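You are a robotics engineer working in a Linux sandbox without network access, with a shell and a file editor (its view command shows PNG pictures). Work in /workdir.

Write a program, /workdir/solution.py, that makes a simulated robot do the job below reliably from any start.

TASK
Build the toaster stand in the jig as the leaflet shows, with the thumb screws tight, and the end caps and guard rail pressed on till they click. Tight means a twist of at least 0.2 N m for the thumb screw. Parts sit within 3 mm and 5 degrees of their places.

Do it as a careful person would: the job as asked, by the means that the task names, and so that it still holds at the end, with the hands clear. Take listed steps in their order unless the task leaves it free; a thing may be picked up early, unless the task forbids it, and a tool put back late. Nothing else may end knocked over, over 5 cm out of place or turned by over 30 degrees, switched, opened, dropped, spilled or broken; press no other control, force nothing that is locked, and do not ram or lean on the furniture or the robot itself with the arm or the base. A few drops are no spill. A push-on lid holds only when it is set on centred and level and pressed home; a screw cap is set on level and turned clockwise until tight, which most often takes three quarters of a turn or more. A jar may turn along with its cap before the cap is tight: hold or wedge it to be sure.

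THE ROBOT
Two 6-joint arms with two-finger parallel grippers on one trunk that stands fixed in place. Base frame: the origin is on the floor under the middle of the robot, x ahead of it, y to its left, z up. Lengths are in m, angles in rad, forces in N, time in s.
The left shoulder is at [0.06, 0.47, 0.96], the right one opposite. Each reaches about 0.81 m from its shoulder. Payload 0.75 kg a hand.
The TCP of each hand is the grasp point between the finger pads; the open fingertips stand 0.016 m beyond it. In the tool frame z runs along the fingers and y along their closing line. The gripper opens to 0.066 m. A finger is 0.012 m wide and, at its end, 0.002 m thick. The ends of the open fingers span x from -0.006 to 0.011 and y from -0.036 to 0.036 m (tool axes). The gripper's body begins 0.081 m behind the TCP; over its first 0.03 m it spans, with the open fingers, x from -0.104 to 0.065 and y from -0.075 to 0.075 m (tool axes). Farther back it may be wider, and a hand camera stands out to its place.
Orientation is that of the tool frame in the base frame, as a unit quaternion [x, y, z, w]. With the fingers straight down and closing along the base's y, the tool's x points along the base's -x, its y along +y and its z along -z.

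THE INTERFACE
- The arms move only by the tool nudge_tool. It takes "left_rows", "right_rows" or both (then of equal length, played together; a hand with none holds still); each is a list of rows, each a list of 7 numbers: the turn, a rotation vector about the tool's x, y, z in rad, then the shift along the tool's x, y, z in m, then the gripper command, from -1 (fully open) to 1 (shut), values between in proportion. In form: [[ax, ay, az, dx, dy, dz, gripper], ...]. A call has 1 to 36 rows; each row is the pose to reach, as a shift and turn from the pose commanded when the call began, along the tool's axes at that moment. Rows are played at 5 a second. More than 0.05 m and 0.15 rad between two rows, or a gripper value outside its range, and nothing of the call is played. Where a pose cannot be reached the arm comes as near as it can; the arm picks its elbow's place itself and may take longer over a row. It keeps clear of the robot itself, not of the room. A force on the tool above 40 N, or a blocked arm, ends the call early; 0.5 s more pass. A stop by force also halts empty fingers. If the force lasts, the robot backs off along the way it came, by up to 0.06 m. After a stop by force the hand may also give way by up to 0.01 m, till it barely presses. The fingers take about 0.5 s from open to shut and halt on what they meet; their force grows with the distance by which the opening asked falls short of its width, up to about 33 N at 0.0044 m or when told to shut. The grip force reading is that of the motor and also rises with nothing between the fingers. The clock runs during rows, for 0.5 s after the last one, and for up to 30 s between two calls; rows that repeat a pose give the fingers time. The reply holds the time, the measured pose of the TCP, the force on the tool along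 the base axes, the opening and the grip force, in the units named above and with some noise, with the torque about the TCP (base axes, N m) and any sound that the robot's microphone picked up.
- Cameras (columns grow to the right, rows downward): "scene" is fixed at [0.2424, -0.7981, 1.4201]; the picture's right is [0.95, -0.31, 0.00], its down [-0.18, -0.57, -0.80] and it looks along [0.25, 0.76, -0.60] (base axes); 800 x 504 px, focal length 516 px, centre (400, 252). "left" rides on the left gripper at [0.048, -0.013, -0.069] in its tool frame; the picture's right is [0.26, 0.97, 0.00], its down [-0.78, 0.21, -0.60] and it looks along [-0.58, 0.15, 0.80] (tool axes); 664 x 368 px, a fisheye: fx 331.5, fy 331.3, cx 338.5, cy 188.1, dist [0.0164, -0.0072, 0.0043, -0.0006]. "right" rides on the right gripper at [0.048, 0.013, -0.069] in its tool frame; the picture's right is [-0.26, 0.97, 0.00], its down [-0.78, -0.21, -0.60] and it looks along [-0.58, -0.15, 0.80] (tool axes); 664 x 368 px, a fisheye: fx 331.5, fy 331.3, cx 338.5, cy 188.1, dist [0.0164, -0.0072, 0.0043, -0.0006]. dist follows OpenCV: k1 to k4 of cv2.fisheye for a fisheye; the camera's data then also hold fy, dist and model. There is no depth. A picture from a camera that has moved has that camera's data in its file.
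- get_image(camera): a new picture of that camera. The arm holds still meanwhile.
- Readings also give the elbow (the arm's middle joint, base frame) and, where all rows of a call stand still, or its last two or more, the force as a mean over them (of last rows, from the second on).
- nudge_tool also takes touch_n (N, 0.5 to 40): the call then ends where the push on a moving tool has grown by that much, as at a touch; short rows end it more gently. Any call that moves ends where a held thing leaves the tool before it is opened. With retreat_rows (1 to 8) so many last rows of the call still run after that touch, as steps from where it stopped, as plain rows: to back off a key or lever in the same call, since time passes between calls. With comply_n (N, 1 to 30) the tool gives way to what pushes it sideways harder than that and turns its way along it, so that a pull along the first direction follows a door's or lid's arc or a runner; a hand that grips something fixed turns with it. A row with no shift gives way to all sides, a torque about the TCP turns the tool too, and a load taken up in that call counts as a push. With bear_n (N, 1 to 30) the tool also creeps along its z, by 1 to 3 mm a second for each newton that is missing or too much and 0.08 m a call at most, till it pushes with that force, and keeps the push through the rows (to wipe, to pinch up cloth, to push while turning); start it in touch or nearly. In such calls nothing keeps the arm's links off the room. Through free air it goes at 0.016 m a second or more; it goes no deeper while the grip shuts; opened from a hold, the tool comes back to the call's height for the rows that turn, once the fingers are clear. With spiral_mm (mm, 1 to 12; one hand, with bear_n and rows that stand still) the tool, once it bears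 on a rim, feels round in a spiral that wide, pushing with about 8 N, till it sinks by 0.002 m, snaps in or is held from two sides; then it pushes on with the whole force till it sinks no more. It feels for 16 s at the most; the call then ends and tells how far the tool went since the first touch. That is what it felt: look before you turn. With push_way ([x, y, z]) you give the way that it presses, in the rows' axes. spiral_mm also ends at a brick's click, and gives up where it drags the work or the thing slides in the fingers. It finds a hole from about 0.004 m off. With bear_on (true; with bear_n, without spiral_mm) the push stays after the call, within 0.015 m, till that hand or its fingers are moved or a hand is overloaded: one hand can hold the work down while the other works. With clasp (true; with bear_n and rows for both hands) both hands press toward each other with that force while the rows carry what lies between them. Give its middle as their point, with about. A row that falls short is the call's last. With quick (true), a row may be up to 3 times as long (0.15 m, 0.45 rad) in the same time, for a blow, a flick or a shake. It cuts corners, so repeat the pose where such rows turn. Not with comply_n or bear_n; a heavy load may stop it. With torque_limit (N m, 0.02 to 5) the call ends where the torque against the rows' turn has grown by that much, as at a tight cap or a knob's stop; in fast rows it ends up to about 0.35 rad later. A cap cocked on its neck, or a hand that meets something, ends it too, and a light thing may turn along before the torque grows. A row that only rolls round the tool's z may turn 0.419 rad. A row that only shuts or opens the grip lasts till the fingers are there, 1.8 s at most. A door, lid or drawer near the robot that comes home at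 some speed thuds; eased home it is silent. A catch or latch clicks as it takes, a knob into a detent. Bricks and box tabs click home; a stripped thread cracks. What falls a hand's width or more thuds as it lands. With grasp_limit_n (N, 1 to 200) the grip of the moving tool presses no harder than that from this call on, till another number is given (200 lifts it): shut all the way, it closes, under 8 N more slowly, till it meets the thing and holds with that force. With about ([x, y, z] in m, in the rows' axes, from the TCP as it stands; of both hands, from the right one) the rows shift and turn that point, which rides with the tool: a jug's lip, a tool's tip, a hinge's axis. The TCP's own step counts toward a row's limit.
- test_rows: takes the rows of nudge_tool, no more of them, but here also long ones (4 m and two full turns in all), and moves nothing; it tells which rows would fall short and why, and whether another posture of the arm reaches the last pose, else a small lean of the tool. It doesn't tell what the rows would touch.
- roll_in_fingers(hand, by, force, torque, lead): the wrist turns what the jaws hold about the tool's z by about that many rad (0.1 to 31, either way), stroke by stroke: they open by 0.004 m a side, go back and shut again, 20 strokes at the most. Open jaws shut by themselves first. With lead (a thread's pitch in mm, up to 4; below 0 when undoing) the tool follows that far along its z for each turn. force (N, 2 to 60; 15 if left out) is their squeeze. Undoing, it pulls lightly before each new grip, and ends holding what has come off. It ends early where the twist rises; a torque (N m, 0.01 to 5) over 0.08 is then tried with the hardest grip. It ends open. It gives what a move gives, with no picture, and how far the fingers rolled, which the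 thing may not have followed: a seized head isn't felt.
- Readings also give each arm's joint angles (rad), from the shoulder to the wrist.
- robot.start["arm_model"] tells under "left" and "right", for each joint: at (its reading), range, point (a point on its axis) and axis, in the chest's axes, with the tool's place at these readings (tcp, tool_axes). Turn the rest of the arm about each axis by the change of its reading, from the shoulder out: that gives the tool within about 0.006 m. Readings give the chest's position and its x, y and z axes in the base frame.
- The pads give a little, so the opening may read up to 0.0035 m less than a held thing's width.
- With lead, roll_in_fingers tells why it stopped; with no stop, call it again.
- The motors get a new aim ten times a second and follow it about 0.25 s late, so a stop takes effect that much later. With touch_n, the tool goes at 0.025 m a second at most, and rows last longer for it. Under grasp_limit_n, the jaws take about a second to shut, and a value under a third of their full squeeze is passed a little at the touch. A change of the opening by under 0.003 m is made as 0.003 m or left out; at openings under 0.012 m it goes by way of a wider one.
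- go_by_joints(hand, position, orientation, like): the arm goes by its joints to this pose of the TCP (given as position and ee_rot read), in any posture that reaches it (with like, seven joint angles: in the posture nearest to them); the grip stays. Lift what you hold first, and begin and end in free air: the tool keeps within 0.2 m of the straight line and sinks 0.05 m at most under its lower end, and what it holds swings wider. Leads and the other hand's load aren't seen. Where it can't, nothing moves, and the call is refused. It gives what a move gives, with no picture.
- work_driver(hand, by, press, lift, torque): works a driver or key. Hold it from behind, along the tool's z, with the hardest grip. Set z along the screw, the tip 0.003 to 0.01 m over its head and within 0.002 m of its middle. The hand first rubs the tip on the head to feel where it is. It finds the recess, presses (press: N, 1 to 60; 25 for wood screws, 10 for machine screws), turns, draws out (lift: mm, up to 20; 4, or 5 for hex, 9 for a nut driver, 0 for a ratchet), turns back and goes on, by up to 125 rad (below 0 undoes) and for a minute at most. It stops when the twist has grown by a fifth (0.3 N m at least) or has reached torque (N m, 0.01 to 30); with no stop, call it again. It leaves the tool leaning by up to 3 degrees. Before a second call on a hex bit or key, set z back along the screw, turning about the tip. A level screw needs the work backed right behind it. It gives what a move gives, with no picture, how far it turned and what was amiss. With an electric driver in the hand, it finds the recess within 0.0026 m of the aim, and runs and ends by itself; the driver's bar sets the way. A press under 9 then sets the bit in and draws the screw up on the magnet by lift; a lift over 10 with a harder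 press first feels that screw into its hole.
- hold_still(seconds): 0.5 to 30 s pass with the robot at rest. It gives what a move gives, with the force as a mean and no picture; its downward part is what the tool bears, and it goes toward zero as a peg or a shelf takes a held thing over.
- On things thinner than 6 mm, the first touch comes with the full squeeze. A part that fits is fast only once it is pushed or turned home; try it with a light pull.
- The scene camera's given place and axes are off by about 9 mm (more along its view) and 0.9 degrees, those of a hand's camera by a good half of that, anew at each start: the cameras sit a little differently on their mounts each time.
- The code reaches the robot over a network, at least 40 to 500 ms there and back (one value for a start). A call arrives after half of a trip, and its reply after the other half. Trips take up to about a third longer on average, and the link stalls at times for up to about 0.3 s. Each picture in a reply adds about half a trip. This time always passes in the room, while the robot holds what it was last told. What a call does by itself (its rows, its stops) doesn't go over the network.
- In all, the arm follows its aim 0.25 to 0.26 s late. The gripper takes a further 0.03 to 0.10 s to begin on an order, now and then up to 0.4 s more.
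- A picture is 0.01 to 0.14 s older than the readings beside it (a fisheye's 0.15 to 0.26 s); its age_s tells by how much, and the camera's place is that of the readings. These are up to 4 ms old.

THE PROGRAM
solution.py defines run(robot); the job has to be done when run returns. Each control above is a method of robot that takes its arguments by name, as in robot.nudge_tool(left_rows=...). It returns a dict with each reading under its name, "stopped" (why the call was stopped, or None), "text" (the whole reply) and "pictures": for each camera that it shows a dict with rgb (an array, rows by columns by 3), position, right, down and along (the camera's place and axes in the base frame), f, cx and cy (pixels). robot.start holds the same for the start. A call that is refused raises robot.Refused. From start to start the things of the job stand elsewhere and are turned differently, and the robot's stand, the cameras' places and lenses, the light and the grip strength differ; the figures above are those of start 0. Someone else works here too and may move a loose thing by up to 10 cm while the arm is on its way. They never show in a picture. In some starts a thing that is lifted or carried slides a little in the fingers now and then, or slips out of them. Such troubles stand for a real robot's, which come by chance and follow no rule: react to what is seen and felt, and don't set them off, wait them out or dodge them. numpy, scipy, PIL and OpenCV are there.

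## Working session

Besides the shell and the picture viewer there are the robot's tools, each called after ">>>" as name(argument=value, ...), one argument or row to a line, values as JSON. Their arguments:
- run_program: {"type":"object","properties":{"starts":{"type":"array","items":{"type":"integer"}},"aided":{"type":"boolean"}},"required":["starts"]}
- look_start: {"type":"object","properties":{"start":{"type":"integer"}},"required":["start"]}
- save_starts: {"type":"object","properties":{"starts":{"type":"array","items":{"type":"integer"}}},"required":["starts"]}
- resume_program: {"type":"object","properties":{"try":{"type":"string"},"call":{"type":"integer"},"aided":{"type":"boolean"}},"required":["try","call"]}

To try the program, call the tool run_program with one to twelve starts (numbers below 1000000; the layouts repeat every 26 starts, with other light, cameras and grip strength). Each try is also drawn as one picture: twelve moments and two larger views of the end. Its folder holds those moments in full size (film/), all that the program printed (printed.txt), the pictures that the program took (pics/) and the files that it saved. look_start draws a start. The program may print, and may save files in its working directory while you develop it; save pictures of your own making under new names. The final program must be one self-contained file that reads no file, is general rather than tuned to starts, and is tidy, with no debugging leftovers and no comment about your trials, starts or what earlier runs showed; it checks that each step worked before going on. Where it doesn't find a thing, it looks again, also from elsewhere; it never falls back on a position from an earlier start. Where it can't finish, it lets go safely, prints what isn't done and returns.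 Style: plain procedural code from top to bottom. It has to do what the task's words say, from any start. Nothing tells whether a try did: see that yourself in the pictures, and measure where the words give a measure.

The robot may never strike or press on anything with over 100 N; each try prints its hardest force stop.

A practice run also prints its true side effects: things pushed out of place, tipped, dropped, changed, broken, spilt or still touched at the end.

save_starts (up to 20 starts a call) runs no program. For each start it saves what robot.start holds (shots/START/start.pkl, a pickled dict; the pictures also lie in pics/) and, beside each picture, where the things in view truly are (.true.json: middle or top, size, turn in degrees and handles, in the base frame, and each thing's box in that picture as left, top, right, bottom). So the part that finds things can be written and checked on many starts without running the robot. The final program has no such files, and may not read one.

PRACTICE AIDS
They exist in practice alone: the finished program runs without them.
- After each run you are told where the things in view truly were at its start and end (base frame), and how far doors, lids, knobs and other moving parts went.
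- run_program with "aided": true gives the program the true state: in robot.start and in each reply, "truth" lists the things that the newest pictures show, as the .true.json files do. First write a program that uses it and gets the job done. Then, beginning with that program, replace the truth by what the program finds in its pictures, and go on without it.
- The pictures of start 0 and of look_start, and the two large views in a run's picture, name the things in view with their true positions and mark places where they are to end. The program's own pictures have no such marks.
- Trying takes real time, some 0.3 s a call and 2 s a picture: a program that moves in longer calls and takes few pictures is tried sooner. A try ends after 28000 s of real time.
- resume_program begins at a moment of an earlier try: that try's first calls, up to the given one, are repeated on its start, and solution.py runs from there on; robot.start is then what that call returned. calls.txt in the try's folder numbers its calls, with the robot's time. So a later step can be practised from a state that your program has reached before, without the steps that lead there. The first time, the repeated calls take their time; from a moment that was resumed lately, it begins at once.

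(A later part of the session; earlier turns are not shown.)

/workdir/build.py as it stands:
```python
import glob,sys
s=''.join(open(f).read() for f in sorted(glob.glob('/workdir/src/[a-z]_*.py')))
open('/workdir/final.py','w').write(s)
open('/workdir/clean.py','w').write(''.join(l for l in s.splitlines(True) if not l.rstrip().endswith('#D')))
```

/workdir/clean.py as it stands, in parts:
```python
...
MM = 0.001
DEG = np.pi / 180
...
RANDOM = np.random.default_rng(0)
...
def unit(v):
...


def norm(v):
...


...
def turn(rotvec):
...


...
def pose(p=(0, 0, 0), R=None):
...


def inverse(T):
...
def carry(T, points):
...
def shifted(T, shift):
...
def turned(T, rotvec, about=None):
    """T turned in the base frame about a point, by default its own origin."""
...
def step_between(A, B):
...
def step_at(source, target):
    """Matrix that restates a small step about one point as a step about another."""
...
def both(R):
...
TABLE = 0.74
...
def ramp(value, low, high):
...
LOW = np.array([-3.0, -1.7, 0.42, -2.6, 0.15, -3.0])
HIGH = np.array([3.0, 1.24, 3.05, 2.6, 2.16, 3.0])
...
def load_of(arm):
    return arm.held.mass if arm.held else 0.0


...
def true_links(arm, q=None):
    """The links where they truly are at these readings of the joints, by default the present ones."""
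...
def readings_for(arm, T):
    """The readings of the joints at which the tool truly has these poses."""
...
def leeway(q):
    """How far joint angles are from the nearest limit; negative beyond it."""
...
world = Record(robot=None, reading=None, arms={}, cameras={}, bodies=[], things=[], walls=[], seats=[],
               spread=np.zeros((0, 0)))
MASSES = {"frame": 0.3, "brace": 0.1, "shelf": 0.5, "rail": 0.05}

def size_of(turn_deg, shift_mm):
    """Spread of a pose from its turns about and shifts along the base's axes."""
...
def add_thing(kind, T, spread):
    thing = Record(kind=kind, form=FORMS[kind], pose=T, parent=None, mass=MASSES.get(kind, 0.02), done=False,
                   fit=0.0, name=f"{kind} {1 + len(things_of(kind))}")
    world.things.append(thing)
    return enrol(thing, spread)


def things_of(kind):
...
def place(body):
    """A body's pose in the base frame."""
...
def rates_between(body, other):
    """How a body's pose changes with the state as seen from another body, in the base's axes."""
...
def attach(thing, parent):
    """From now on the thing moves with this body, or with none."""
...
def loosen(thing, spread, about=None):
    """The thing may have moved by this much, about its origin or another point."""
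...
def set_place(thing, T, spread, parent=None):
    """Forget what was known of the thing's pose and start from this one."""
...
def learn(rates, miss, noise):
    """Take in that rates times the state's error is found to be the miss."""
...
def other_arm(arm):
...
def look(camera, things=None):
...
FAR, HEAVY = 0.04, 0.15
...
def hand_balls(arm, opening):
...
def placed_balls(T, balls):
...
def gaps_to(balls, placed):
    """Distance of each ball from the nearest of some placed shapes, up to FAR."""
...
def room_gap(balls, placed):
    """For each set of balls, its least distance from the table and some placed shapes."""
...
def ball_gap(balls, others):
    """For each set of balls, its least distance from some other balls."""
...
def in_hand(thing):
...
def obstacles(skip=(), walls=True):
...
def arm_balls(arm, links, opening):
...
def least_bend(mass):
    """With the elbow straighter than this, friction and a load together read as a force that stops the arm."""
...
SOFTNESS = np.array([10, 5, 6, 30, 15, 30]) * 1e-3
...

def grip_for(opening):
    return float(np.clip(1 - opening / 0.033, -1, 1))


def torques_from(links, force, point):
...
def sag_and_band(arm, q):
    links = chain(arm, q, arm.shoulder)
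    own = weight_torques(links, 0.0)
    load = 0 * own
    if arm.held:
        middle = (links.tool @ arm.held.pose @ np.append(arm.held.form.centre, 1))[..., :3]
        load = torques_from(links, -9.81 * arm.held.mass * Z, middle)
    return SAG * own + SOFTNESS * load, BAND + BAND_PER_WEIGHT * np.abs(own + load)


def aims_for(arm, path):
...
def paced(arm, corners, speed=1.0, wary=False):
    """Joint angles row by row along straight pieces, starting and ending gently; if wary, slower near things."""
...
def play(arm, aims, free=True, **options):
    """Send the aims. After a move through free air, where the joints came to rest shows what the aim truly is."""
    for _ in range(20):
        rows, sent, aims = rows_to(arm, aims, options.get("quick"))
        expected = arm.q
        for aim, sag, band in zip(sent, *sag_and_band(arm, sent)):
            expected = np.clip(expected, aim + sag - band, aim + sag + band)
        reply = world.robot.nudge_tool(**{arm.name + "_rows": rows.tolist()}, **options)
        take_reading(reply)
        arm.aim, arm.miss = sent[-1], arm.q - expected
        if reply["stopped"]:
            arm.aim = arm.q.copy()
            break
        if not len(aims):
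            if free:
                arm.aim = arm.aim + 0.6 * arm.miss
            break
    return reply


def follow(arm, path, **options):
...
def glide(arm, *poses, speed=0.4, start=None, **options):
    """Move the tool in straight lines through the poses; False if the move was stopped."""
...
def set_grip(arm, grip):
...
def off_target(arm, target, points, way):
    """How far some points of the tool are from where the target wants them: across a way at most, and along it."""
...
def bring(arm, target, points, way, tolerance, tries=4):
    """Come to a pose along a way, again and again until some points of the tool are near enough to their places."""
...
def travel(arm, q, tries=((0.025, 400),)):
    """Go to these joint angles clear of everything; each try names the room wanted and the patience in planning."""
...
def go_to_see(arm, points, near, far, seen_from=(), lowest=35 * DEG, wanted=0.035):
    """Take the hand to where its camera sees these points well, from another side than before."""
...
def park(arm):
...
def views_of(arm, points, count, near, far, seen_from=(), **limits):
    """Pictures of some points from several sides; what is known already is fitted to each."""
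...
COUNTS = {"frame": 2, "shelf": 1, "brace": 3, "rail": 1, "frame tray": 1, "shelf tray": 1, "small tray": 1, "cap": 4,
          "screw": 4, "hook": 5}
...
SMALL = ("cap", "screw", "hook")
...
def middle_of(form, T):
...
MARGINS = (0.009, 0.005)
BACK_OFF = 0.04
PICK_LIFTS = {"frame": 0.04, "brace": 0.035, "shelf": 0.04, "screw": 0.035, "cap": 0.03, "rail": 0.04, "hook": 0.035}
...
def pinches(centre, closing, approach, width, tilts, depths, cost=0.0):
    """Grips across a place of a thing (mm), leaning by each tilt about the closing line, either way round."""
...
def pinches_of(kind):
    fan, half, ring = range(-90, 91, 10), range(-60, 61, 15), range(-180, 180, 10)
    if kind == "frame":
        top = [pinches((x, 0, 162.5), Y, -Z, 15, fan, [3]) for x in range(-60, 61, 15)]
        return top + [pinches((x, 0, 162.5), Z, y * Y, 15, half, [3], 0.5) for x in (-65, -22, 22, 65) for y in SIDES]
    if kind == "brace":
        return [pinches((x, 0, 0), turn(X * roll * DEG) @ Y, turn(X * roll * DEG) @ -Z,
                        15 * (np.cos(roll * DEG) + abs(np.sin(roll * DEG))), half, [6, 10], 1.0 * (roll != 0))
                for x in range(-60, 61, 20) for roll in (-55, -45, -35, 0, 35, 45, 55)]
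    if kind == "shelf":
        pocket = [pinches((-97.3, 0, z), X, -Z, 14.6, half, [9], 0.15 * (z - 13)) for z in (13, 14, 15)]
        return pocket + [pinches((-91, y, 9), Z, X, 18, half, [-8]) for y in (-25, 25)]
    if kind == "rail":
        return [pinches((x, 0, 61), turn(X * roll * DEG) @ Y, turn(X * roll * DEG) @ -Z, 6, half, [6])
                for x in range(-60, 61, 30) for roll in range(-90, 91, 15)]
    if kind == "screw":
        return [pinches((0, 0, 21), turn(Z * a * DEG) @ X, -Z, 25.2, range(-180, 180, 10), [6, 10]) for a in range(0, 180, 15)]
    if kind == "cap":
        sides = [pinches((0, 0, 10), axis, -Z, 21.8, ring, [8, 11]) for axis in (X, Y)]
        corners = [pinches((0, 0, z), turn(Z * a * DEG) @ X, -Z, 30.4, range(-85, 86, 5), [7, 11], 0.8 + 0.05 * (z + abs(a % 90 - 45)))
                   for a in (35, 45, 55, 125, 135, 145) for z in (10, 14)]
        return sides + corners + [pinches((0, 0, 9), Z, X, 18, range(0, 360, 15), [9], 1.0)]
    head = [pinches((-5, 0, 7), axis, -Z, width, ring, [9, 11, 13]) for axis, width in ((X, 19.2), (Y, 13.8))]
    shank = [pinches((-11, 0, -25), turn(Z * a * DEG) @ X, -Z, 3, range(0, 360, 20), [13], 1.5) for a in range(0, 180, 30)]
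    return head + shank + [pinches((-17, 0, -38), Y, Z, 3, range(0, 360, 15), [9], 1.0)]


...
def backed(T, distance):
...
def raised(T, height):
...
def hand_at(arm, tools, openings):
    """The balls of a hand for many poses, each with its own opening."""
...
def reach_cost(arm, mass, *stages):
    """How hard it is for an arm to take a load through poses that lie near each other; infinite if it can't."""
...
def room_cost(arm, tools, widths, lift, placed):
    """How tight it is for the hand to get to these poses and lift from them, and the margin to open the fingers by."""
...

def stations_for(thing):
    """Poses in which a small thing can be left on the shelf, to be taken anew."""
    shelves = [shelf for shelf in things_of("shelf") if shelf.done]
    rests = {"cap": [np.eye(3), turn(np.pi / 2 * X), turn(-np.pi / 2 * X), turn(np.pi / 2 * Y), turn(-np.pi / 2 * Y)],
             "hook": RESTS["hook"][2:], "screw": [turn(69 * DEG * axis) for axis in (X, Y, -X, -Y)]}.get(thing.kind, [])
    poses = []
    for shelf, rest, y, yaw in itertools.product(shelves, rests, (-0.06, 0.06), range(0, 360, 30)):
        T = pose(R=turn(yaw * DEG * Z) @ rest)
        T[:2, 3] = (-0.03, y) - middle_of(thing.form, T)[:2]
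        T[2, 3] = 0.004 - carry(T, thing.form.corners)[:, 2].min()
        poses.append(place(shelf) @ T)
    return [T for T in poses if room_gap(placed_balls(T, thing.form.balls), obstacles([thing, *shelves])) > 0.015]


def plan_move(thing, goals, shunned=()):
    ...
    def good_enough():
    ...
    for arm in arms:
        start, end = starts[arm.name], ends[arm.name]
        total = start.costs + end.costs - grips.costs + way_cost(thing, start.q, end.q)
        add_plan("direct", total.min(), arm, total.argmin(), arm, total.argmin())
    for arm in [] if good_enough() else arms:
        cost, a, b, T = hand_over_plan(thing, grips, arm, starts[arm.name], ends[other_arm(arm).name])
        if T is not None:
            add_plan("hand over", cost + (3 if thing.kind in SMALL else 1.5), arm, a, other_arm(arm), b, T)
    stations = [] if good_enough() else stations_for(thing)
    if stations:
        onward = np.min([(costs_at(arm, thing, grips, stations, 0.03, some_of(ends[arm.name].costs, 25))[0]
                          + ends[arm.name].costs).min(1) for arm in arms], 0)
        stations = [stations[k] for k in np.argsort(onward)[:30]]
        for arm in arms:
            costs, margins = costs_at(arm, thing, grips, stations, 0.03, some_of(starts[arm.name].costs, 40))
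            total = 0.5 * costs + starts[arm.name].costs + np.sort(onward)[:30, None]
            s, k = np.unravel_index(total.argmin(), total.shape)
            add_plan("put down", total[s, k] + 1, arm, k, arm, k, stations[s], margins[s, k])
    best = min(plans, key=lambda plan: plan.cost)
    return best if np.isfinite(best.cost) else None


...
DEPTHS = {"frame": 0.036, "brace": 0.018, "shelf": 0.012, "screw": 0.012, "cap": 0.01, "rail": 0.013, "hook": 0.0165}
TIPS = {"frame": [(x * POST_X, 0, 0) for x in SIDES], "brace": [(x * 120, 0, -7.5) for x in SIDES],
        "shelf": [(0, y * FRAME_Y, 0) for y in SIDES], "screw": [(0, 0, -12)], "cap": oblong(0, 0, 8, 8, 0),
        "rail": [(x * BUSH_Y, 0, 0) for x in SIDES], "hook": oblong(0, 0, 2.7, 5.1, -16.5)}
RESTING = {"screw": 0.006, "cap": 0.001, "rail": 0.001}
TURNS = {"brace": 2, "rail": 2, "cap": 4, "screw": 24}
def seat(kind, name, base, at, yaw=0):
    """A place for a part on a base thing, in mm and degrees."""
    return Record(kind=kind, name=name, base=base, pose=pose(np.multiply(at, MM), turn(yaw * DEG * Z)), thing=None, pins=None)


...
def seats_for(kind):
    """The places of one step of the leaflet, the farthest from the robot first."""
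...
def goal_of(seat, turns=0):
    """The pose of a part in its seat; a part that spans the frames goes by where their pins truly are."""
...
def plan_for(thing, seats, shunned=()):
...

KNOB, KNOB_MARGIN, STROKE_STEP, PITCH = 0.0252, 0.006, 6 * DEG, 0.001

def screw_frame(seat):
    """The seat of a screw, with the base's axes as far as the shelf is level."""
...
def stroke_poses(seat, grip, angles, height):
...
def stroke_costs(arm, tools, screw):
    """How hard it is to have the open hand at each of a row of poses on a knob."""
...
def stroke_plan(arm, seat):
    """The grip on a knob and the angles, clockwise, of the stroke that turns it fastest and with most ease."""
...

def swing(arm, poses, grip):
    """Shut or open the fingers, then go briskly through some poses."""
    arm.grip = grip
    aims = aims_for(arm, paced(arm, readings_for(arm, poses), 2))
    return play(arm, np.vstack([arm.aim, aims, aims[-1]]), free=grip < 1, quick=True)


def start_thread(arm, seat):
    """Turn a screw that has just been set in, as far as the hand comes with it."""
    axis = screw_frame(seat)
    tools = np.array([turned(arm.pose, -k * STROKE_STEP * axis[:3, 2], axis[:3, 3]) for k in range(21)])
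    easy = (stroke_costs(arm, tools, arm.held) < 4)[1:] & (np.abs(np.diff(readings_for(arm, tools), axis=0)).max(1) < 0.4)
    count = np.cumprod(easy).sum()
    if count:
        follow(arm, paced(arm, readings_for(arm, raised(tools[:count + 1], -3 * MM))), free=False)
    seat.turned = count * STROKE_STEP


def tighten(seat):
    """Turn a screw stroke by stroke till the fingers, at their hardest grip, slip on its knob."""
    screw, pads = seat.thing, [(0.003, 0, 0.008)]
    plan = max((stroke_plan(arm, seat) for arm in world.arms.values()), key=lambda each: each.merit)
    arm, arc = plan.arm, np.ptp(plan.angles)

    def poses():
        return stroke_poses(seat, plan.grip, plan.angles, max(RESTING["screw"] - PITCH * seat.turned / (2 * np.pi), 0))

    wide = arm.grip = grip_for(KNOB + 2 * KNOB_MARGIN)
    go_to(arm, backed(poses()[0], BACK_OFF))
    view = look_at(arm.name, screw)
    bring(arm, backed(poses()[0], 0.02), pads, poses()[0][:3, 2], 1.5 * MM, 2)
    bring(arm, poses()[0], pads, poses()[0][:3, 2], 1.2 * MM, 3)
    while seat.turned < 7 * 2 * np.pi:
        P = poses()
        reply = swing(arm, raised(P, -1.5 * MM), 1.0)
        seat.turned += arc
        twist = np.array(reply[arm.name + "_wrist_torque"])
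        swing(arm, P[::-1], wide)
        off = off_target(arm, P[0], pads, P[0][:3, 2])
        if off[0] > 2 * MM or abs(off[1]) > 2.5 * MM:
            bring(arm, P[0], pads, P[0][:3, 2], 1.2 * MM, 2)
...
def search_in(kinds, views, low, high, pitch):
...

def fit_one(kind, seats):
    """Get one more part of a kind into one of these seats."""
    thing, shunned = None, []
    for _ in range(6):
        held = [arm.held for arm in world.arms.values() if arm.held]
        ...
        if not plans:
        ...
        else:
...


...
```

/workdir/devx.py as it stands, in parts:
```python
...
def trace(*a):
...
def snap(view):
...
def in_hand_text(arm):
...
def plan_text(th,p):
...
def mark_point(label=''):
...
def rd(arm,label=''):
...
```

```bash
cd /workdir && python - <<'EOF'
def sub(p,a,b):
    p='src/'+p+'.py';s=open(p).read();assert s.count(a)>=1,(p,a);open(p,'w').write(s.replace(a,b))
sub('e_world','''               spread=np.zeros((0, 0)))
''','''               spread=np.zeros((0, 0)), clicks=0)
''')
sub('e_world','''fit=0.0, name=f"{kind} {1 + len(things_of(kind))}")''','''name=f"{kind} {len(world.bodies)}")''')
sub('g_move','''

def grip_for(opening):''','''

class Trouble(Exception):
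    """A step has not gone as planned."""


def grip_for(opening):''')
sub('g_move','''        arm.aim, arm.miss = sent[-1], arm.q - expected
        if reply["stopped"]:
            arm.aim = arm.q.copy()
            break
        if not len(aims):
            if free:
                arm.aim = arm.aim + 0.6 * arm.miss
            break
    return reply
''','''        world.clicks += any(line.startswith("heard") and ("snap" in line or "click" in line) for line in reply["text"].splitlines())
        arm.aim = arm.q.copy() if reply["stopped"] else sent[-1]
        if reply["stopped"]:
            break
        if not len(aims):
            arm.aim = arm.aim + 0.6 * free * (arm.q - expected)
            break
    for each in world.arms.values():
        if each.held and (each.opening < 0.3 * each.width - MM or each is arm and "left the tool" in str(reply["stopped"])):
            attach(each.held, None)
            each.held = None
            raise Trouble("it has slipped out of the fingers")
    return reply
''')
sub('j_grasp','''-Z, 6, half, [6])''','''-Z, 6, half, [6], 0.4 * (abs(roll) < 40))''')
EOF
cat > src/l_hands.py <<'EOF'


# ---------------------------------------------------------------- taking and leaving

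PADS = np.array([0.003, 0, 0.008])


def landmarks():
    return [thing for thing in world.things if thing.kind not in SMALL and not in_hand(thing)]


def look_at(camera, *things):
    """Take a picture and fit the large things and these to it; gives the view."""
    return look(camera, [*(other for other in landmarks() if not any(other is thing for thing in things)), *things])


def shows(view, thing):
    fit, count = view.fits[thing.name]
    return fit >= 0.55 and count >= 12


def belies(view, thing):
    fit, count = view.fits[thing.name]
    return fit < 0.55 and count >= 12


def doubt_between(thing, other, points):
    """How unsure the places of some of a thing's points are, sideways, as seen from another body."""
    T, rates = place(thing), rates_between(thing, other)
    sideways = [(step_at(T[:3, 3], point) @ rates)[3:5] for point in carry(T, points)]
    return max(np.sqrt(np.linalg.eigvalsh(J @ world.spread @ J.T)[-1]) for J in sideways)


def unsettle(thing, turn_deg, shift_mm):
    """A thing at rest may have been pushed about a little."""
    loosen(thing, size_of((0.15 * turn_deg, 0.15 * turn_deg, turn_deg), (shift_mm, shift_mm, 0.15 * shift_mm)),
           middle_of(thing.form, place(thing)))


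def unsettle_stand():
    for thing in landmarks():
        if thing.done or thing.kind == "jig":
            unsettle(thing, 0.1, 0.4)


def let_slip(thing, turn_deg, shift_mm):
    """A held thing may have turned about the closing line and slid between the pads."""
    tool = place(thing.parent)
    spread = size_of((0.4 * turn_deg, turn_deg, 0.4 * turn_deg), (shift_mm, 0.3 * shift_mm, shift_mm))
    loosen(thing, both(tool[:3, :3]) @ spread @ both(tool[:3, :3]).T, carry(tool, PADS))


def let_droop(thing, angle, doubt_deg):
    """A heavy thing has sunk about the fingertips by about this angle."""
    tool = place(thing.parent)
    tips = carry(tool, (0.003, 0, 0.01))
    axis = np.append(unit(np.cross(tips - carry(place(thing), thing.form.centre), Z)), np.zeros(3))
    thing.pose = inverse(tool) @ turned(place(thing), angle * axis[:3], tips)
    loosen(thing, np.outer(axis, axis) * (doubt_deg * DEG) ** 2, tips)


def go_to(arm, T):
    """Travel to a pose; if the other arm is in the way, it makes room."""
    q, other = readings_for(arm, T), other_arm(arm)
    if leeway(q) < -0.05:
        raise Trouble("it is out of reach")
    if not other.held and ball_gap(arm_balls(arm, true_links(arm, q), 0.05), arm_balls(other, true_links(other), 0.05)) < FAR:
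        park(other)
    if not travel(arm, q, ((0.025, 400), (0.013, 1200))):
        if not other.held:
            park(other)
        if not travel(arm, q, ((0.013, 1200), (0.008, 2400))):
            raise Trouble("there is no way there")


def approach(arm, target, back, tolerance):
    """Bring the pads to a pose, or to some way before it, along the fingers."""
    return bring(arm, backed(target, back), [PADS], target[:3, 2], tolerance, 3)


def close_on(thing, grip):
    """Go for a thing and shut the fingers on it."""
    arm = grip.arm
    arm.grip = grip_for(grip.width + 2 * grip.margin)
    go_to(arm, backed(place(thing) @ grip.tool, BACK_OFF))
    if in_hand(thing):
        let_slip(thing, 1.5, 1.5)
    else:
        unsettle(thing, 1.5 if thing.kind in SMALL else 0.4, 1.5)
    view = look_at(arm.name, thing)
    trace("pre-grasp", thing.name, view.fits[thing.name], snap(view))  #D
    if belies(view, thing):
        raise Trouble("it is not where it was")
    if approach(arm, place(thing) @ grip.tool, 0.02, 1.5 * MM):
        view = look_at(arm.name, thing)
        trace("near", view.fits[thing.name], snap(view))  #D
        if not belies(view, thing) and approach(arm, place(thing) @ grip.tool, 0, 1.2 * MM):
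            set_grip(arm, 1.0)
            arm.width, arm.grip_cost = grip.width, grip.cost
            trace("shut", arm.opening / MM, "of", grip.width / MM)  #D
            if -4.5 * MM < arm.opening - grip.width < 2 * MM + 0.1 * grip.width:
                return
    let_go(arm, grip.width + 2 * grip.margin)
    raise Trouble("the fingers have missed it")


def note_held(arm, thing, grip):
    """The fingers have drawn the thing between them."""
    attach(thing, arm)
    arm.held, wanted = thing, inverse(grip.tool)
    let_slip(thing, 1.5, 1)
    step = step_at(thing.pose[:3, 3], PADS) @ step_between(thing.pose, wanted)
    rates = np.zeros((3, len(world.spread)))
    rates[:, thing.slot] = step_at(thing.pose[:3, 3], PADS)[[0, 2, 4]]
    world.spread[thing.slot, thing.slot] += np.diag([step[0], 0, step[2], 0, step[4], 0]) ** 2
    learn(rates, step[[0, 2, 4]], np.diag([1.5 * DEG, 1.5 * DEG, 0.5 * MM]) ** 2)
    thing.G0 = (arm, thing.pose.copy())  #D


def let_go(arm, opening, parent=None, spread=None):
    """Open the fingers and back off along them."""
    thing = arm.held
    if thing:
        attach(thing, parent)
        loosen(thing, size_of(1.5, 1.5) if spread is None else spread, middle_of(thing.form, place(thing)))
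    arm.held = None
    set_grip(arm, grip_for(opening))
    glide(arm, backed(arm.pose, BACK_OFF))


def way_out(thing):
    """The first shift that lifts a thing most freely from among the others."""
    ways = [Z] + [unit((np.cos(a), np.sin(a), rise)) for rise in (2, 0.8) for a in np.arange(8) * np.pi / 4]
    arm, placed = in_hand(thing), obstacles([thing])
    balls = np.vstack([placed_balls(place(thing), thing.form.balls), placed_balls(arm.pose, hand_balls(arm, arm.opening))])
    before = room_gap(balls[:, None], placed)
    steps = np.linspace(0.15, 1, 7) * PICK_LIFTS[thing.kind]
    rubbing = [np.maximum(np.minimum(before, 2 * MM) - room_gap((balls + np.append(way, 0) * steps[:, None, None])[:, :, None], placed),
                          0).max(1).sum() + 0.01 * (1 - way[2]) for way in ways]
    return (ways[int(np.argmin(rubbing))] if thing.kind in ("hook", "screw") else Z) * PICK_LIFTS[thing.kind]


def slide_nearer(arm):
    """Draw the held thing along its tray till the elbow is bent enough to lift it."""
    thing, wanted = arm.held, least_bend(arm.held.mass) + 0.1
    middle, placed = middle_of(thing.form, place(thing)), obstacles([thing, *things_of("shelf tray")])
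    steps = np.vstack([np.zeros(3), RANDOM.uniform((-0.11, -0.04, -0.35), (0, 0.04, 0.35), (500, 3))])
    tools = np.array([[shifted(turned(arm.pose, yaw * Z, middle), (x, y, -0.002)) for x, y, yaw in share * steps] for share in (0.5, 1)])
    balls = np.concatenate([placed_balls(tools, hand_balls(arm, arm.opening)), placed_balls(tools @ thing.pose, thing.form.balls)], -2)
    q = readings_for(arm, tools[-1])
    merit = np.minimum(q[:, 2], wanted) - np.linalg.norm(steps * (1, 1, 0.2), axis=1) - ramp(leeway(q), 0.15, 0)
    merit -= ramp(room_gap(balls, placed).min(0), 0.014, 0.006)
    trace("slide", steps[merit.argmax()] * 1000, arm.q[2], q[merit.argmax(), 2])  #D
    if arm.q[2] < wanted:
        arm.borne = 0.0
        glide(arm, tools[-1, merit.argmax()], speed=0.2, free=False)
        arm.borne = 1.0


def see_held(arm):
    """Find how the held thing sits in the fingers."""
    for turn_deg, shift_mm in ((1.5, 1.5), (6, 5)):
        let_slip(arm.held, turn_deg, shift_mm)
        view = look_at(arm.name, arm.held)
        trace("held", view.fits[arm.held.name], in_hand_text(arm), snap(view))  #D
        if not belies(view, arm.held):
            return
    raise Trouble("it has shifted in the fingers")


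def pick_up(thing, grip):
    arm = grip.arm
    close_on(thing, grip)
    thing.home, arm.borne = place(thing), 1.0
    note_held(arm, thing, grip)
    if thing.kind == "shelf":
        slide_nearer(arm)
    glide(arm, shifted(arm.pose, way_out(thing)), speed=0.25)
    if thing.kind == "shelf":
        let_droop(thing, 2 * DEG, 2)
    trace("lifted", arm.opening / MM)  #D
    for other in world.things:
        if not other.done and other is not thing and norm(middle_of(other.form, place(other)) - thing.home[:3, 3]) < 0.2:
            unsettle(other, 0.3, 0.7)
    see_held(arm)


def carry_to(arm, T):
    go_to(arm, T @ inverse(arm.held.pose))


def pass_over(thing, plan):
    """Pass a thing from one hand to the other in the air."""
    giver, taker = plan.first.arm, plan.last.arm
    carry_to(giver, plan.between)
    see_held(giver)
    if thing.kind == "shelf":
        let_droop(thing, 0, 2)
        if go_to_see(taker, carry(place(thing), [plan.last.tool[:3, 3], thing.form.centre]), 0.18, 0.3, lowest=10 * DEG):
            view = look_at(taker.name, thing)
            trace("observer", view.fits[thing.name], in_hand_text(giver), snap(view))  #D
    grip = Record(**{**vars(plan.last), "margin": MARGINS[thing.kind in SMALL]})
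    close_on(thing, grip)
    giver.held, taker.borne = None, 1.0
    set_grip(giver, grip_for(giver.width + 2 * grip.margin))
    note_held(taker, thing, grip)
    glide(giver, backed(giver.pose, BACK_OFF))
    park(giver)
    see_held(taker)


def put_down(arm, T, margin):
    """Leave the held thing at rest in a pose."""
    thing = arm.held
    carry_to(arm, raised(T, 0.03))
    look_at(arm.name, thing)
    bring(arm, raised(T, 0.008) @ inverse(thing.pose), thing.pose[None, :3, 3], -Z, 2 * MM, 2)
    glide(arm, raised(T, -0.001) @ inverse(thing.pose), free=False)
    let_go(arm, arm.width + 2 * margin, spread=size_of(6, 3))
    view = look_at(arm.name, thing)
    trace("put down", view.fits[thing.name], snap(view))  #D
    if belies(view, thing):
        raise Trouble("it has rolled away")


# ---------------------------------------------------------------- fitting a part into its seat

def tips_of(kind):
    return np.multiply(TIPS[kind], MM)


def gauge(arm, seat, least):
    """Look, also with the other hand, until it is sure enough how the held part stands to its seat."""
    thing, other, eyes, tips = arm.held, other_arm(arm), [], tips_of(seat.kind)
    see_held(arm)
    for count in range(3):
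        trace("doubt", doubt_between(thing, seat.base, tips) / MM)  #D
        if count >= least and doubt_between(thing, seat.base, tips) < (0.8 if thing.kind in SMALL else 0.6) * MM:
            break
        points = np.vstack([carry(place(thing), tips), carry(raised(goal_of(seat), DEPTHS[thing.kind]), tips)])
        near, far = (0.1, 0.22 + 0.1 * count) if thing.kind in SMALL else (0.2, 0.38)
        if go_to_see(other, points, near, far, eyes, 10 * DEG):
            view = look_at(other.name, thing)
            trace("observer", view.fits[thing.name], view.fits[seat.base.name], in_hand_text(arm), snap(view))  #D
            eyes.append(view.pose[:3, 3])


def height_over(thing, goal):
    tips = tips_of(thing.kind)
    return carry(inverse(goal) @ place(thing), tips)[:, 2].mean() - tips[:, 2].mean()


def wiggle(arm, target, radius, twist=0.0):
    """Go round a pose in a widening and narrowing spiral."""
    size = np.sin(np.linspace(0.25, 1, 24) * np.pi)
    around = np.arange(24) * np.pi / 4
    poses = [turned(shifted(target, radius * s * np.array([np.cos(a), np.sin(a), 0])), twist * s * np.sin(0.6 * a) * Z)
             for s, a in zip(size, around)]
    follow(arm, readings_for(arm, poses), free=False)


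def sink(arm, seat, turns):
    """Lower the held part into its seat; False if it stays on top."""
    thing, depth, rest = arm.held, DEPTHS[seat.kind], RESTING.get(seat.kind, 0)
    goal = goal_of(seat, turns)
    tips = carry(thing.pose, tips_of(thing.kind))

    def tool_at(height):
        return raised(goal, height) @ inverse(thing.pose)

    bring(arm, tool_at(depth + 0.004), tips, -Z, 0.9 * MM, 5)
    height = depth + 0.004
    while height > rest - 3 * MM:
        lower = max(height - (0.01 if height > depth else 0.008), rest - 3 * MM)
        glide(arm, tool_at(lower), start=tool_at(height), speed=0.15, free=False)
        height = lower
        trace("sink", height / MM, "is", height_over(thing, goal) / MM, off_target(arm, tool_at(height), tips, -Z)[0] / MM, arm.opening / MM)  #D
        for radius in (2.5 * MM, 4.5 * MM, None):
            if height_over(thing, goal) < max(height, rest) + 3.5 * MM:
                break
            if radius is None:
                return False
            wiggle(arm, tool_at(height), radius, 0.3 * radius / max(np.ptp(tips, axis=0).max() / 2, 0.02))
            trace("wiggled", height_over(thing, goal) / MM)  #D
    return True


def set_in(arm, seat, turns):
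    """Bring the held part over its seat and lower it in."""
    thing, hover = arm.held, DEPTHS[seat.kind] + 0.012
    carry_to(arm, raised(goal_of(seat, turns), hover))
    mark_point("hover")  #D
    for attempt in range(3):
        gauge(arm, seat, 1 if attempt or thing.kind not in SMALL else 0)
        sunk = sink(arm, seat, turns)
        unsettle_stand()
        if sunk:
            return
        glide(arm, raised(goal_of(seat, turns), hover) @ inverse(thing.pose), free=False)
    raise Trouble("it does not go in")


def misfit(seat):
    """How far a part seems to be from its seat, where 1 is the most that may be."""
    turns = range(TURNS.get(seat.kind, 1))
    steps = np.array([step_between(goal_of(seat, k), place(seat.thing)) for k in turns])
    if seat.kind == "screw":
        steps[:, 2], steps[:, 5] = 0, max(steps[0, 5] - RESTING["screw"] * (not seat.fast), 0)
    return np.maximum(np.linalg.norm(steps[:, :3], axis=1) / (4.5 * DEG), np.linalg.norm(steps[:, 3:], axis=1) / (2.8 * MM)).min()


def seen_in_seat(arm, seat):
    """Look whether a part is in its seat, and from other sides if that is in doubt."""
    thing, eyes = seat.thing, []
    points = carry(goal_of(seat), np.vstack([tips_of(seat.kind), thing.form.centre]))
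    for count in range(3):
        if count == 0 or go_to_see(arm, points, *((0.1, 0.22) if seat.kind in SMALL else (0.2, 0.38)), eyes, 10 * DEG):
            view = look_at(arm.name, thing)
            trace("left", view.fits[thing.name], misfit(seat), step_between(goal_of(seat, seat.turns), place(thing)) * np.repeat([1 / DEG, 1 / MM], 3), snap(view))  #D
            if shows(view, thing) and misfit(seat) < (1 if count else 0.8):
                return True
            eyes.append(view.pose[:3, 3])
            loosen(thing, size_of(1.5, 1.5), middle_of(thing.form, place(thing)))
    return False
EOF
python - <<'EOF'
def sub(p,a,b):
    p='/workdir/src/'+p+'.py';s=open(p).read();assert s.count(a)>=1,(p,a);open(p,'w').write(s.replace(a,b))
sub('d_arms',"return arm.held.mass if arm.held else 0.0","return arm.held.mass * arm.borne if arm.held else 0.0")
sub('g_move',"-9.81 * arm.held.mass * Z","-9.81 * load_of(arm) * Z")
sub('k_seats',"thing=None, pins=None)","thing=None, pins=None,\n                  turns=0, fast=False)")
s=open('/workdir/src/m_fasten.py').read()
s=s[:s.index('def swing(')]+'''def swing(arm, poses, grip):
    """Shut or open the fingers, then go briskly through some poses; gives the twist about the upright at the end."""
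    arm.grip = grip
    aims = aims_for(arm, paced(arm, readings_for(arm, poses), 2))
    return play(arm, np.vstack([arm.aim, aims, aims[-1]]), free=grip < 1, quick=True)[arm.name + "_wrist_torque"][2]


def start_thread(arm, seat):
    """Turn a screw that has just been set in, as far as the hand comes with it."""
    axis = screw_frame(seat)
    tools = np.array([turned(arm.pose, -k * STROKE_STEP * axis[:3, 2], axis[:3, 3]) for k in range(21)])
    easy = (stroke_costs(arm, tools, arm.held) < 4)[1:] & (np.abs(np.diff(readings_for(arm, tools), axis=0)).max(1) < 0.4)
    count = np.cumprod(easy).sum()
    if count:
        follow(arm, paced(arm, readings_for(arm, raised(tools[:count + 1], -2 * MM))), free=False)
    seat.turned = count * STROKE_STEP


def return_stroke(arm, poses):
    swing(arm, poses[::-1], grip_for(KNOB + 2 * KNOB_MARGIN))
    across, along = off_target(arm, poses[0], [PADS], poses[0][:3, 2])
    if across > 2 * MM or abs(along) > 2.5 * MM:
        approach(arm, poses[0], 0, 1.2 * MM)


def twist_borne(arm, poses):
    """The most twist that the shut fingers put on a knob, over what the same steps take with open fingers."""
    felt = []
    for grip in (arm.grip, 1.0):
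        felt.append([swing(arm, poses[k:k + 2], grip) for k in range(len(poses) - 1)])
        return_stroke(arm, poses)
    trace("twists", np.array(felt) * 10)  #D
    return np.max(np.subtract(felt[1], felt[0]))


def tighten(seat):
    """Turn a screw stroke by stroke till it is down and the fingers, at their hardest grip, slip on its knob."""
    screw = seat.thing
    plan = max((stroke_plan(arm, seat) for arm in world.arms.values()), key=lambda each: each.merit)
    if not plan.merit:
        raise Trouble("it is out of reach")
    arm, twists = plan.arm, []
    trace("stroke", arm.name, plan.merit, plan.angles[[0, -1]] / DEG, np.arccos(-plan.grip[2, 2]) / DEG)  #D

    def poses():
        return stroke_poses(seat, plan.grip, plan.angles, max(RESTING["screw"] - PITCH * seat.turned / (2 * np.pi), 0))

    arm.grip = grip_for(KNOB + 2 * KNOB_MARGIN)
    go_to(arm, backed(poses()[0], BACK_OFF))
    look_at(arm.name, screw)
    if not (approach(arm, poses()[0], 0.02, 1.5 * MM) and approach(arm, poses()[0], 0, 1.2 * MM)):
        let_go(arm, KNOB + 2 * KNOB_MARGIN)
        raise Trouble("the fingers do not get to its knob")
    down, twist = 2 * np.pi * RESTING["screw"] / PITCH, 0
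    for last in max(seat.turned, down) + np.array([1.2, 2.5, 4, 7]):
        for _ in range(200):
            if seat.turned > last:
                break
            twists.append(swing(arm, raised(poses(), -1.5 * MM), 1.0))
            seat.turned += np.ptp(plan.angles)
            return_stroke(arm, poses())
            if len(twists) > 4 and min(twists[-2:]) > np.median(twists) + TIGHT:
                break
        trace("turned", seat.turned / 2 / np.pi, np.array(twists[-8:]) * 10, np.median(twists or [0]))  #D
        twist = twist_borne(arm, poses()[:6])
        if twist > TIGHT + 0.03:
            break
    glide(arm, backed(arm.pose, BACK_OFF))
    unsettle_stand()
    set_place(screw, raised(goal_of(seat), 0.003), size_of(1, (0.5, 0.5, 3)), seat.base)
    for watcher, far in ((arm, 0.16), (other_arm(arm), 0.2), (arm, 0.25)):
        if go_to_see(watcher, carry(goal_of(seat), (0, 0, 0.014)), 0.1, far, [carry(goal_of(seat), (0, 0, 0.2))], 10 * DEG):
            view = look_at(watcher.name, screw)
            trace("down?", view.fits[screw.name], height_over(screw, goal_of(seat)) / MM, twist, snap(view))  #D
            if shows(view, screw) and height_over(screw, goal_of(seat)) < 1.5 * MM:
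                break
    else:
        seat.turned = down * (1 - height_over(screw, goal_of(seat)) / RESTING["screw"])
        raise Trouble("it has not gone down")
    if twist < TIGHT:
        raise Trouble("it is not felt to be tight")
    seat.fast = True


# ---------------------------------------------------------------- push fits

def press(arm, point, forces):
    """Bear down on a point harder and harder till it clicks; the aims allow for the give of the joints."""
    q, clicks, height = arm.q, world.clicks, arm.pose[2, 3]
    give = SOFTNESS * torques_from(true_links(arm), Z, point)
    for force in forces:
        aim = np.clip(aims_for(arm, q[None])[0] - force * give, LOW - 0.1, HIGH)
        reply = play(arm, np.linspace(arm.aim, aim, 4)[[1, 2, 3, 3]], free=False)
        rd(arm, "press %d sunk %.1f" % (force, (height - arm.pose[2, 3]) / MM))  #D
        if world.clicks > clicks or reply["stopped"] or arm.pose[2, 3] < height - 7 * MM:
            break
    follow(arm, [arm.q, arm.q], free=False)
    unsettle_stand()
    return world.clicks > clicks


def press_on_top(seat):
    """Press a part home with the tips of the shut fingers."""
    thing = seat.thing
    top = np.array([0, 0, thing.form.high[2]])
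    azimuths = range(0, 180, 10) if seat.kind == "cap" else range(-40, 41, 10)
    tilts = range(-80, 81, 10) if seat.kind == "cap" else (-75, -65, -55, 55, 65, 75)
    tools = place(thing) @ [grip for a in azimuths for grip, _, _ in pinches(top / MM, turn(a * DEG * Z) @ X, -Z, 0, tilts, [12])]
    options = []
    for arm in world.arms.values():
        touching = tools.copy()
        for _ in range(12):
            touching[room_gap(hand_at(arm, touching, np.zeros(len(tools))), [(thing.form, place(thing))]) < 0, 2, 3] += MM
        costs = reach_cost(arm, 0, touching, raised(touching, 0.02), raised(touching, -0.03)) + RANDOM.random(len(tools))
        costs += room_cost(arm, raised(touching, -2 * MM), np.full(len(tools), -2 * MARGINS[-1]), 0.02, obstacles([thing]))[0]
        options.append((costs.min(), arm, touching[costs.argmin()]))
    cost, arm, T = min(options, key=lambda option: option[0])
    if not np.isfinite(cost):
        raise Trouble("it is out of reach")
    arm.grip, grip = 1.0, inverse(place(thing)) @ T
    go_to(arm, raised(T, 0.02))
    look_at(arm.name, thing)
    T = place(thing) @ grip
    bring(arm, raised(T, 0.004), [PADS], -Z, 1.2 * MM, 3)
    glide(arm, raised(T, -0.003), speed=0.15, free=False)
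    seat.fast = press(arm, carry(place(thing), top), (15, 22, 29, 35, 40))
    glide(arm, raised(T, 0.03), free=False)
    if not seat.fast:
        raise Trouble("it has not clicked")
'''
s=s.replace("KNOB, KNOB_MARGIN, STROKE_STEP, PITCH = 0.0252, 0.006, 6 * DEG, 0.001","KNOB, KNOB_MARGIN, STROKE_STEP, PITCH, TIGHT = 0.0252, 0.006, 6 * DEG, 0.001, 0.2")
open('/workdir/src/m_fasten.py','w').write(s)

s=open('/workdir/src/z_job.py').read()
s=s[:s.index('def fit_one(')]+'''def floors():
    """The levels on which a stray part may lie."""
    return [TABLE] + [place(shelf)[2, 3] + 0.004 for shelf in things_of("shelf") if shelf.done]


def seek_round(kind, spot, count):
    """Look round a spot for the missing things of a kind; True if one is found."""
    known, small, views = len(things_of(kind)), kind in SMALL, []
    reach, top, pitch = (0.15, 0.09, 0.0025) if small else (0.32, 0.24, 0.005)
    over_shelf = len(floors()) > 1 and gaps_to(np.array([[*spot[:2], floors()[1], 0]]), obstacles(walls=False))[0] < 0.01
    for level in floors()[::-1] if over_shelf else floors()[:1]:
        target = np.array([*spot[:2], level + 0.02])
        for arm in sorted(world.arms.values(), key=lambda arm: norm(arm.shoulder - target)):
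            if len(views) < count and not arm.held:
                if not other_arm(arm).held:
                    park(other_arm(arm))
                views += views_of(arm, target, count - len(views), *((0.17, 0.27) if small else (0.3, 0.45)), lowest=30 * DEG)
        if views:
            search_in([kind], views, target - (reach, reach, 0.018), target + (reach, reach, top), pitch)
        if len(things_of(kind)) > known:
            return True
        count += 3
    return False


def seek(kind, spot):
    """Look for a missing thing, first round the spot where it was, then all over the table."""
    J = place(things_of("jig")[0])
    spots = [carry(J, (x, y, 0)) for x in (-0.2, 0, 0.2) for y in np.arange(-2, 3) * 0.22]
    return any(seek_round(kind, each, 4) for each in [spot] + sorted(spots, key=lambda each: norm((each - spot)[:2])))


def forget(thing):
    world.things = [other for other in world.things if other is not thing]
    world.last_seen[thing.kind] = middle_of(thing.form, place(thing))


def mount(plan):
    """Set the held part into its seat and leave it there."""
    arm, seat, clicks = plan.last.arm, plan.seat, world.clicks
    thing = arm.held
    set_in(arm, seat, plan.turns)
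    if seat.kind == "screw":
        start_thread(arm, seat)
    seat.fast = seat.kind not in RESTING or world.clicks > clicks
    if seat.kind in ("cap", "rail") and not seat.fast:
        seat.fast = press(arm, carry(arm.pose, PADS), (13, 20, 26, 32))
    glide(arm, arm.pose, free=False)
    let_go(arm, arm.width + 2 * plan.last.margin, seat.base)
    seat.thing, seat.turns = thing, plan.turns
    if not seen_in_seat(arm, seat) and not (seat.fast and seat.kind in RESTING):
        seat.thing = None
        raise Trouble("it is not in its seat")
    thing.done = True


def next_move(seats, shunned):
    """The part that is easiest to get into one of these seats, and the plan for it."""
    kind = seats[0].kind
    things = [arm.held for arm in world.arms.values() if arm.held] or [each for each in things_of(kind) if not each.done]
    plans = [(plan_for(each, seats, [grip for thing, grip in shunned if thing is each]), each) for each in things]
    return min([(plan, each) for plan, each in plans if plan], key=lambda pair: pair[0].cost, default=(None, None))


def fit_one(seats):
    """Get one more part into one of these seats; gives the seat, or None if that fails again and again."""
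    kind, shunned, troubles = seats[0].kind, [], 0
    for _ in range(30):
        mark_point(kind)  #D
        plan, thing = next_move(seats, shunned)
        try:
            if not plan:
                trace("no plan")  #D
                if len(things_of(kind)) == COUNTS[kind] or not seek(kind, world.last_seen[kind]):
                    return None
                continue
            trace("PLAN", thing.name, plan_text(thing, plan))  #D
            if not in_hand(thing):
                pick_up(thing, plan.first)
            elif plan.way == "hand over":
                pass_over(thing, plan)
            elif plan.way == "put down":
                put_down(plan.first.arm, plan.between, plan.last.margin)
            else:
                mount(plan)
                return plan.seat
        except Trouble as trouble:
            print(f"{seats[0].name if len(seats) == 1 else kind}: {trouble}")
            trace("TROUBLE", trouble)  #D
            troubles += 1
            if troubles > 5:
                break
            if not in_hand(thing):
                shunned.append((thing, plan.first))
                if "no way" not in str(trouble):
                    forget(thing)
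                    seek_round(kind, world.last_seen[kind], 4)
    return None


def fasten(seat):
    for _ in range(3):
        try:
            if not seat.fast:
                mark_point("fasten")  #D
                (tighten if seat.kind == "screw" else press_on_top)(seat)
        except Trouble as trouble:
            print(f"{seat.name}: {trouble}")
            trace("TROUBLE", trouble)  #D


def build(last=None):
    for kind in DEPTHS:
        if not any(seat.kind == kind for seat in world.seats):
            world.seats += seats_for(kind)
        world.last_seen.setdefault(kind, carry(place(things_of("jig")[0]), (-0.18, 0, 0)))
        for _ in range(COUNTS[kind]):
            free = [seat for seat in world.seats if seat.kind == kind and not seat.thing]
            if free and not fit_one(free if kind == "hook" else free[:1]):
                return
            for seat in world.seats:
                if seat.thing:
                    fasten(seat)
        if kind == last: return  #D
'''
open('/workdir/src/z_job.py','w').write(s)
sub('e_world',"clicks=0)","clicks=0, last_seen={})")
sub('j_grasp','''def stations_for(thing):''','''def stations_for(thing, drop):''')
sub('j_grasp',"T[2, 3] = 0.004 - carry","T[2, 3] = 0.004 + drop - carry")
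sub('j_grasp',"stations = [] if good_enough() else stations_for(thing)\n    if stations:","stations = [] if good_enough() else stations_for(thing, 0)\n    if stations:")
sub('j_grasp','''        stations = [stations[k] for k in np.argsort(onward)[:30]]
''','''        drops = (0, 0.003, 0.007) if holder else (0,)
        stations = [raised(stations[k], drop) for drop in drops for k in np.argsort(onward)[:30]]
        onward = np.concatenate([np.sort(onward)[:30] + 250 * drop for drop in drops])
''')
sub('j_grasp',"np.sort(onward)[:30, None]","onward[:, None]")
sub('j_grasp',"stations_for(thing, 0)","stations_for(thing)")
sub('j_grasp',"def stations_for(thing, drop):","def stations_for(thing):")
sub('j_grasp',"0.004 + drop - carry","0.004 - carry")
EOF
cat >> devx.py <<'EOF'
_resume2=resume
def resume(robot,run,call):
    _resume2(robot,run,call)
    for a in world.arms.values(): vars(a).setdefault('borne',1.0)
    for s in world.seats: vars(s).setdefault('fast',bool(s.thing));vars(s).setdefault('turns',0)
EOF
python build.py && python -m pyflakes clean.py 2>/dev/null | head; (python t11.py 0 2 5 9 12 17 > /tmp/a.txt 2>&1 & python t11.py 1 7 10 16 21 23 > /tmp/b.txt 2>&1; wait; cat /tmp/a.txt /tmp/b.txt)
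```

```text
0 [603 -40]  frame: h4.3 d2.1 brace: XXX h5.9 h5.3 shelf: h10.8 screw: d1.0 d1.2 d0.6 d0.6 cap: d3.5 d5.3 d1.6 d4.5 rail: d1.6 hook: p8.0 d0.8 d0.8 h9.4 XXX 11s
2 [603 -90]  frame: d4.7 d1.6 brace: d6.9 d5.9 d1.7 shelf: h10.5 screw: d0.8 d1.6 d0.5 d0.6 cap: d3.2 p10.6 d2.0 d3.3 rail: h2.0 hook: d2.6 d2.9 h8.0 h7.4 h9.5 9s
5 [553 -40]  frame: d4.0 d1.7 brace: d6.7 d3.3 d1.3 shelf: h10.0 screw: d0.7 d0.7 d0.6 d0.5 cap: d2.9 p4.9 d1.8 d3.2 rail: d0.8 hook: d2.6 p7.0 XXX h6.4 h7.8 9s
9 [553 -40]  frame: d4.2 d1.6 brace: d6.7 d3.3 d1.6 shelf: XXX screw: d0.7 d0.7 d0.5 d0.5 cap: d3.2 p5.1 d1.8 d4.6 rail: d0.7 hook: d2.8 d0.8 XXX h6.7 d3.5 10s
12 [ 653 -190]  frame: h5.4 d1.4 brace: d6.7 d5.8 d1.6 shelf: h11.9 screw: d1.4 d2.8 d0.6 d1.3 cap: d3.4 XXX d1.5 d2.2 rail: h2.1 hook: d1.9 d4.3 XXX d0.9 XXX 6s
17 [ 603 -190]  frame: d3.0 d1.3 brace: d5.9 d2.2 d1.1 shelf: h11.1 screw: d0.8 d1.5 d0.5 d0.8 cap: d2.1 p8.5 d1.5 d2.0 rail: h1.9 hook: h9.4 XXX XXX d0.9 h6.1 6s
1 [553 -40]  frame: d4.0 d1.7 brace: d6.7 d3.3 d1.7 shelf: h10.0 screw: d0.7 d0.7 d0.5 d0.5 cap: d2.9 p5.2 d1.5 d3.2 rail: d0.8 hook: p6.2 h9.2 d3.4 h8.4 XXX 11s
7 [ 553 -190]  frame: d2.7 d1.3 brace: d3.0 d1.1 XXX shelf: h10.8 screw: d0.7 d1.0 d0.6 d0.7 cap: d2.1 p6.6 d1.6 d1.9 rail: h1.9 hook: XXX d0.9 d0.9 d2.3 p5.4 5s
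10 [ 553 -240]  frame: d2.6 d1.2 brace: d1.9 d1.0 d1.0 shelf: h11.0 screw: d0.7 d0.8 d0.5 d0.5 cap: d2.4 p5.1 d1.6 d1.9 rail: h1.9 hook: p5.9 d0.9 XXX d0.9 d4.6 6s
16 [ 603 -240]  frame: d2.8 d1.2 brace: d5.9 d1.7 d1.0 shelf: h12.5 screw: d0.8 d1.0 d0.6 d0.6 cap: d3.1 d5.9 d1.8 d1.9 rail: h2.0 hook: XXX p7.7 d3.3 XXX h7.7 7s
21 [553 -40]  frame: d4.0 d1.7 brace: d6.7 d3.3 d1.3 shelf: h9.9 screw: d0.7 d0.7 d0.6 d0.6 cap: d4.6 p5.4 d1.5 h5.3 rail: d0.8 hook: h7.7 d0.8 h9.0 d0.8 d1.9 9s
23 [553 -40]  frame: d4.0 d1.6 brace: d6.7 d3.3 d1.3 shelf: h10.0 screw: d0.7 d0.7 d0.5 d0.5 cap: d2.9 p4.9 d1.5 d3.2 rail: d0.8 hook: XXX XXX h8.8 h5.2 h8.1 10s
```

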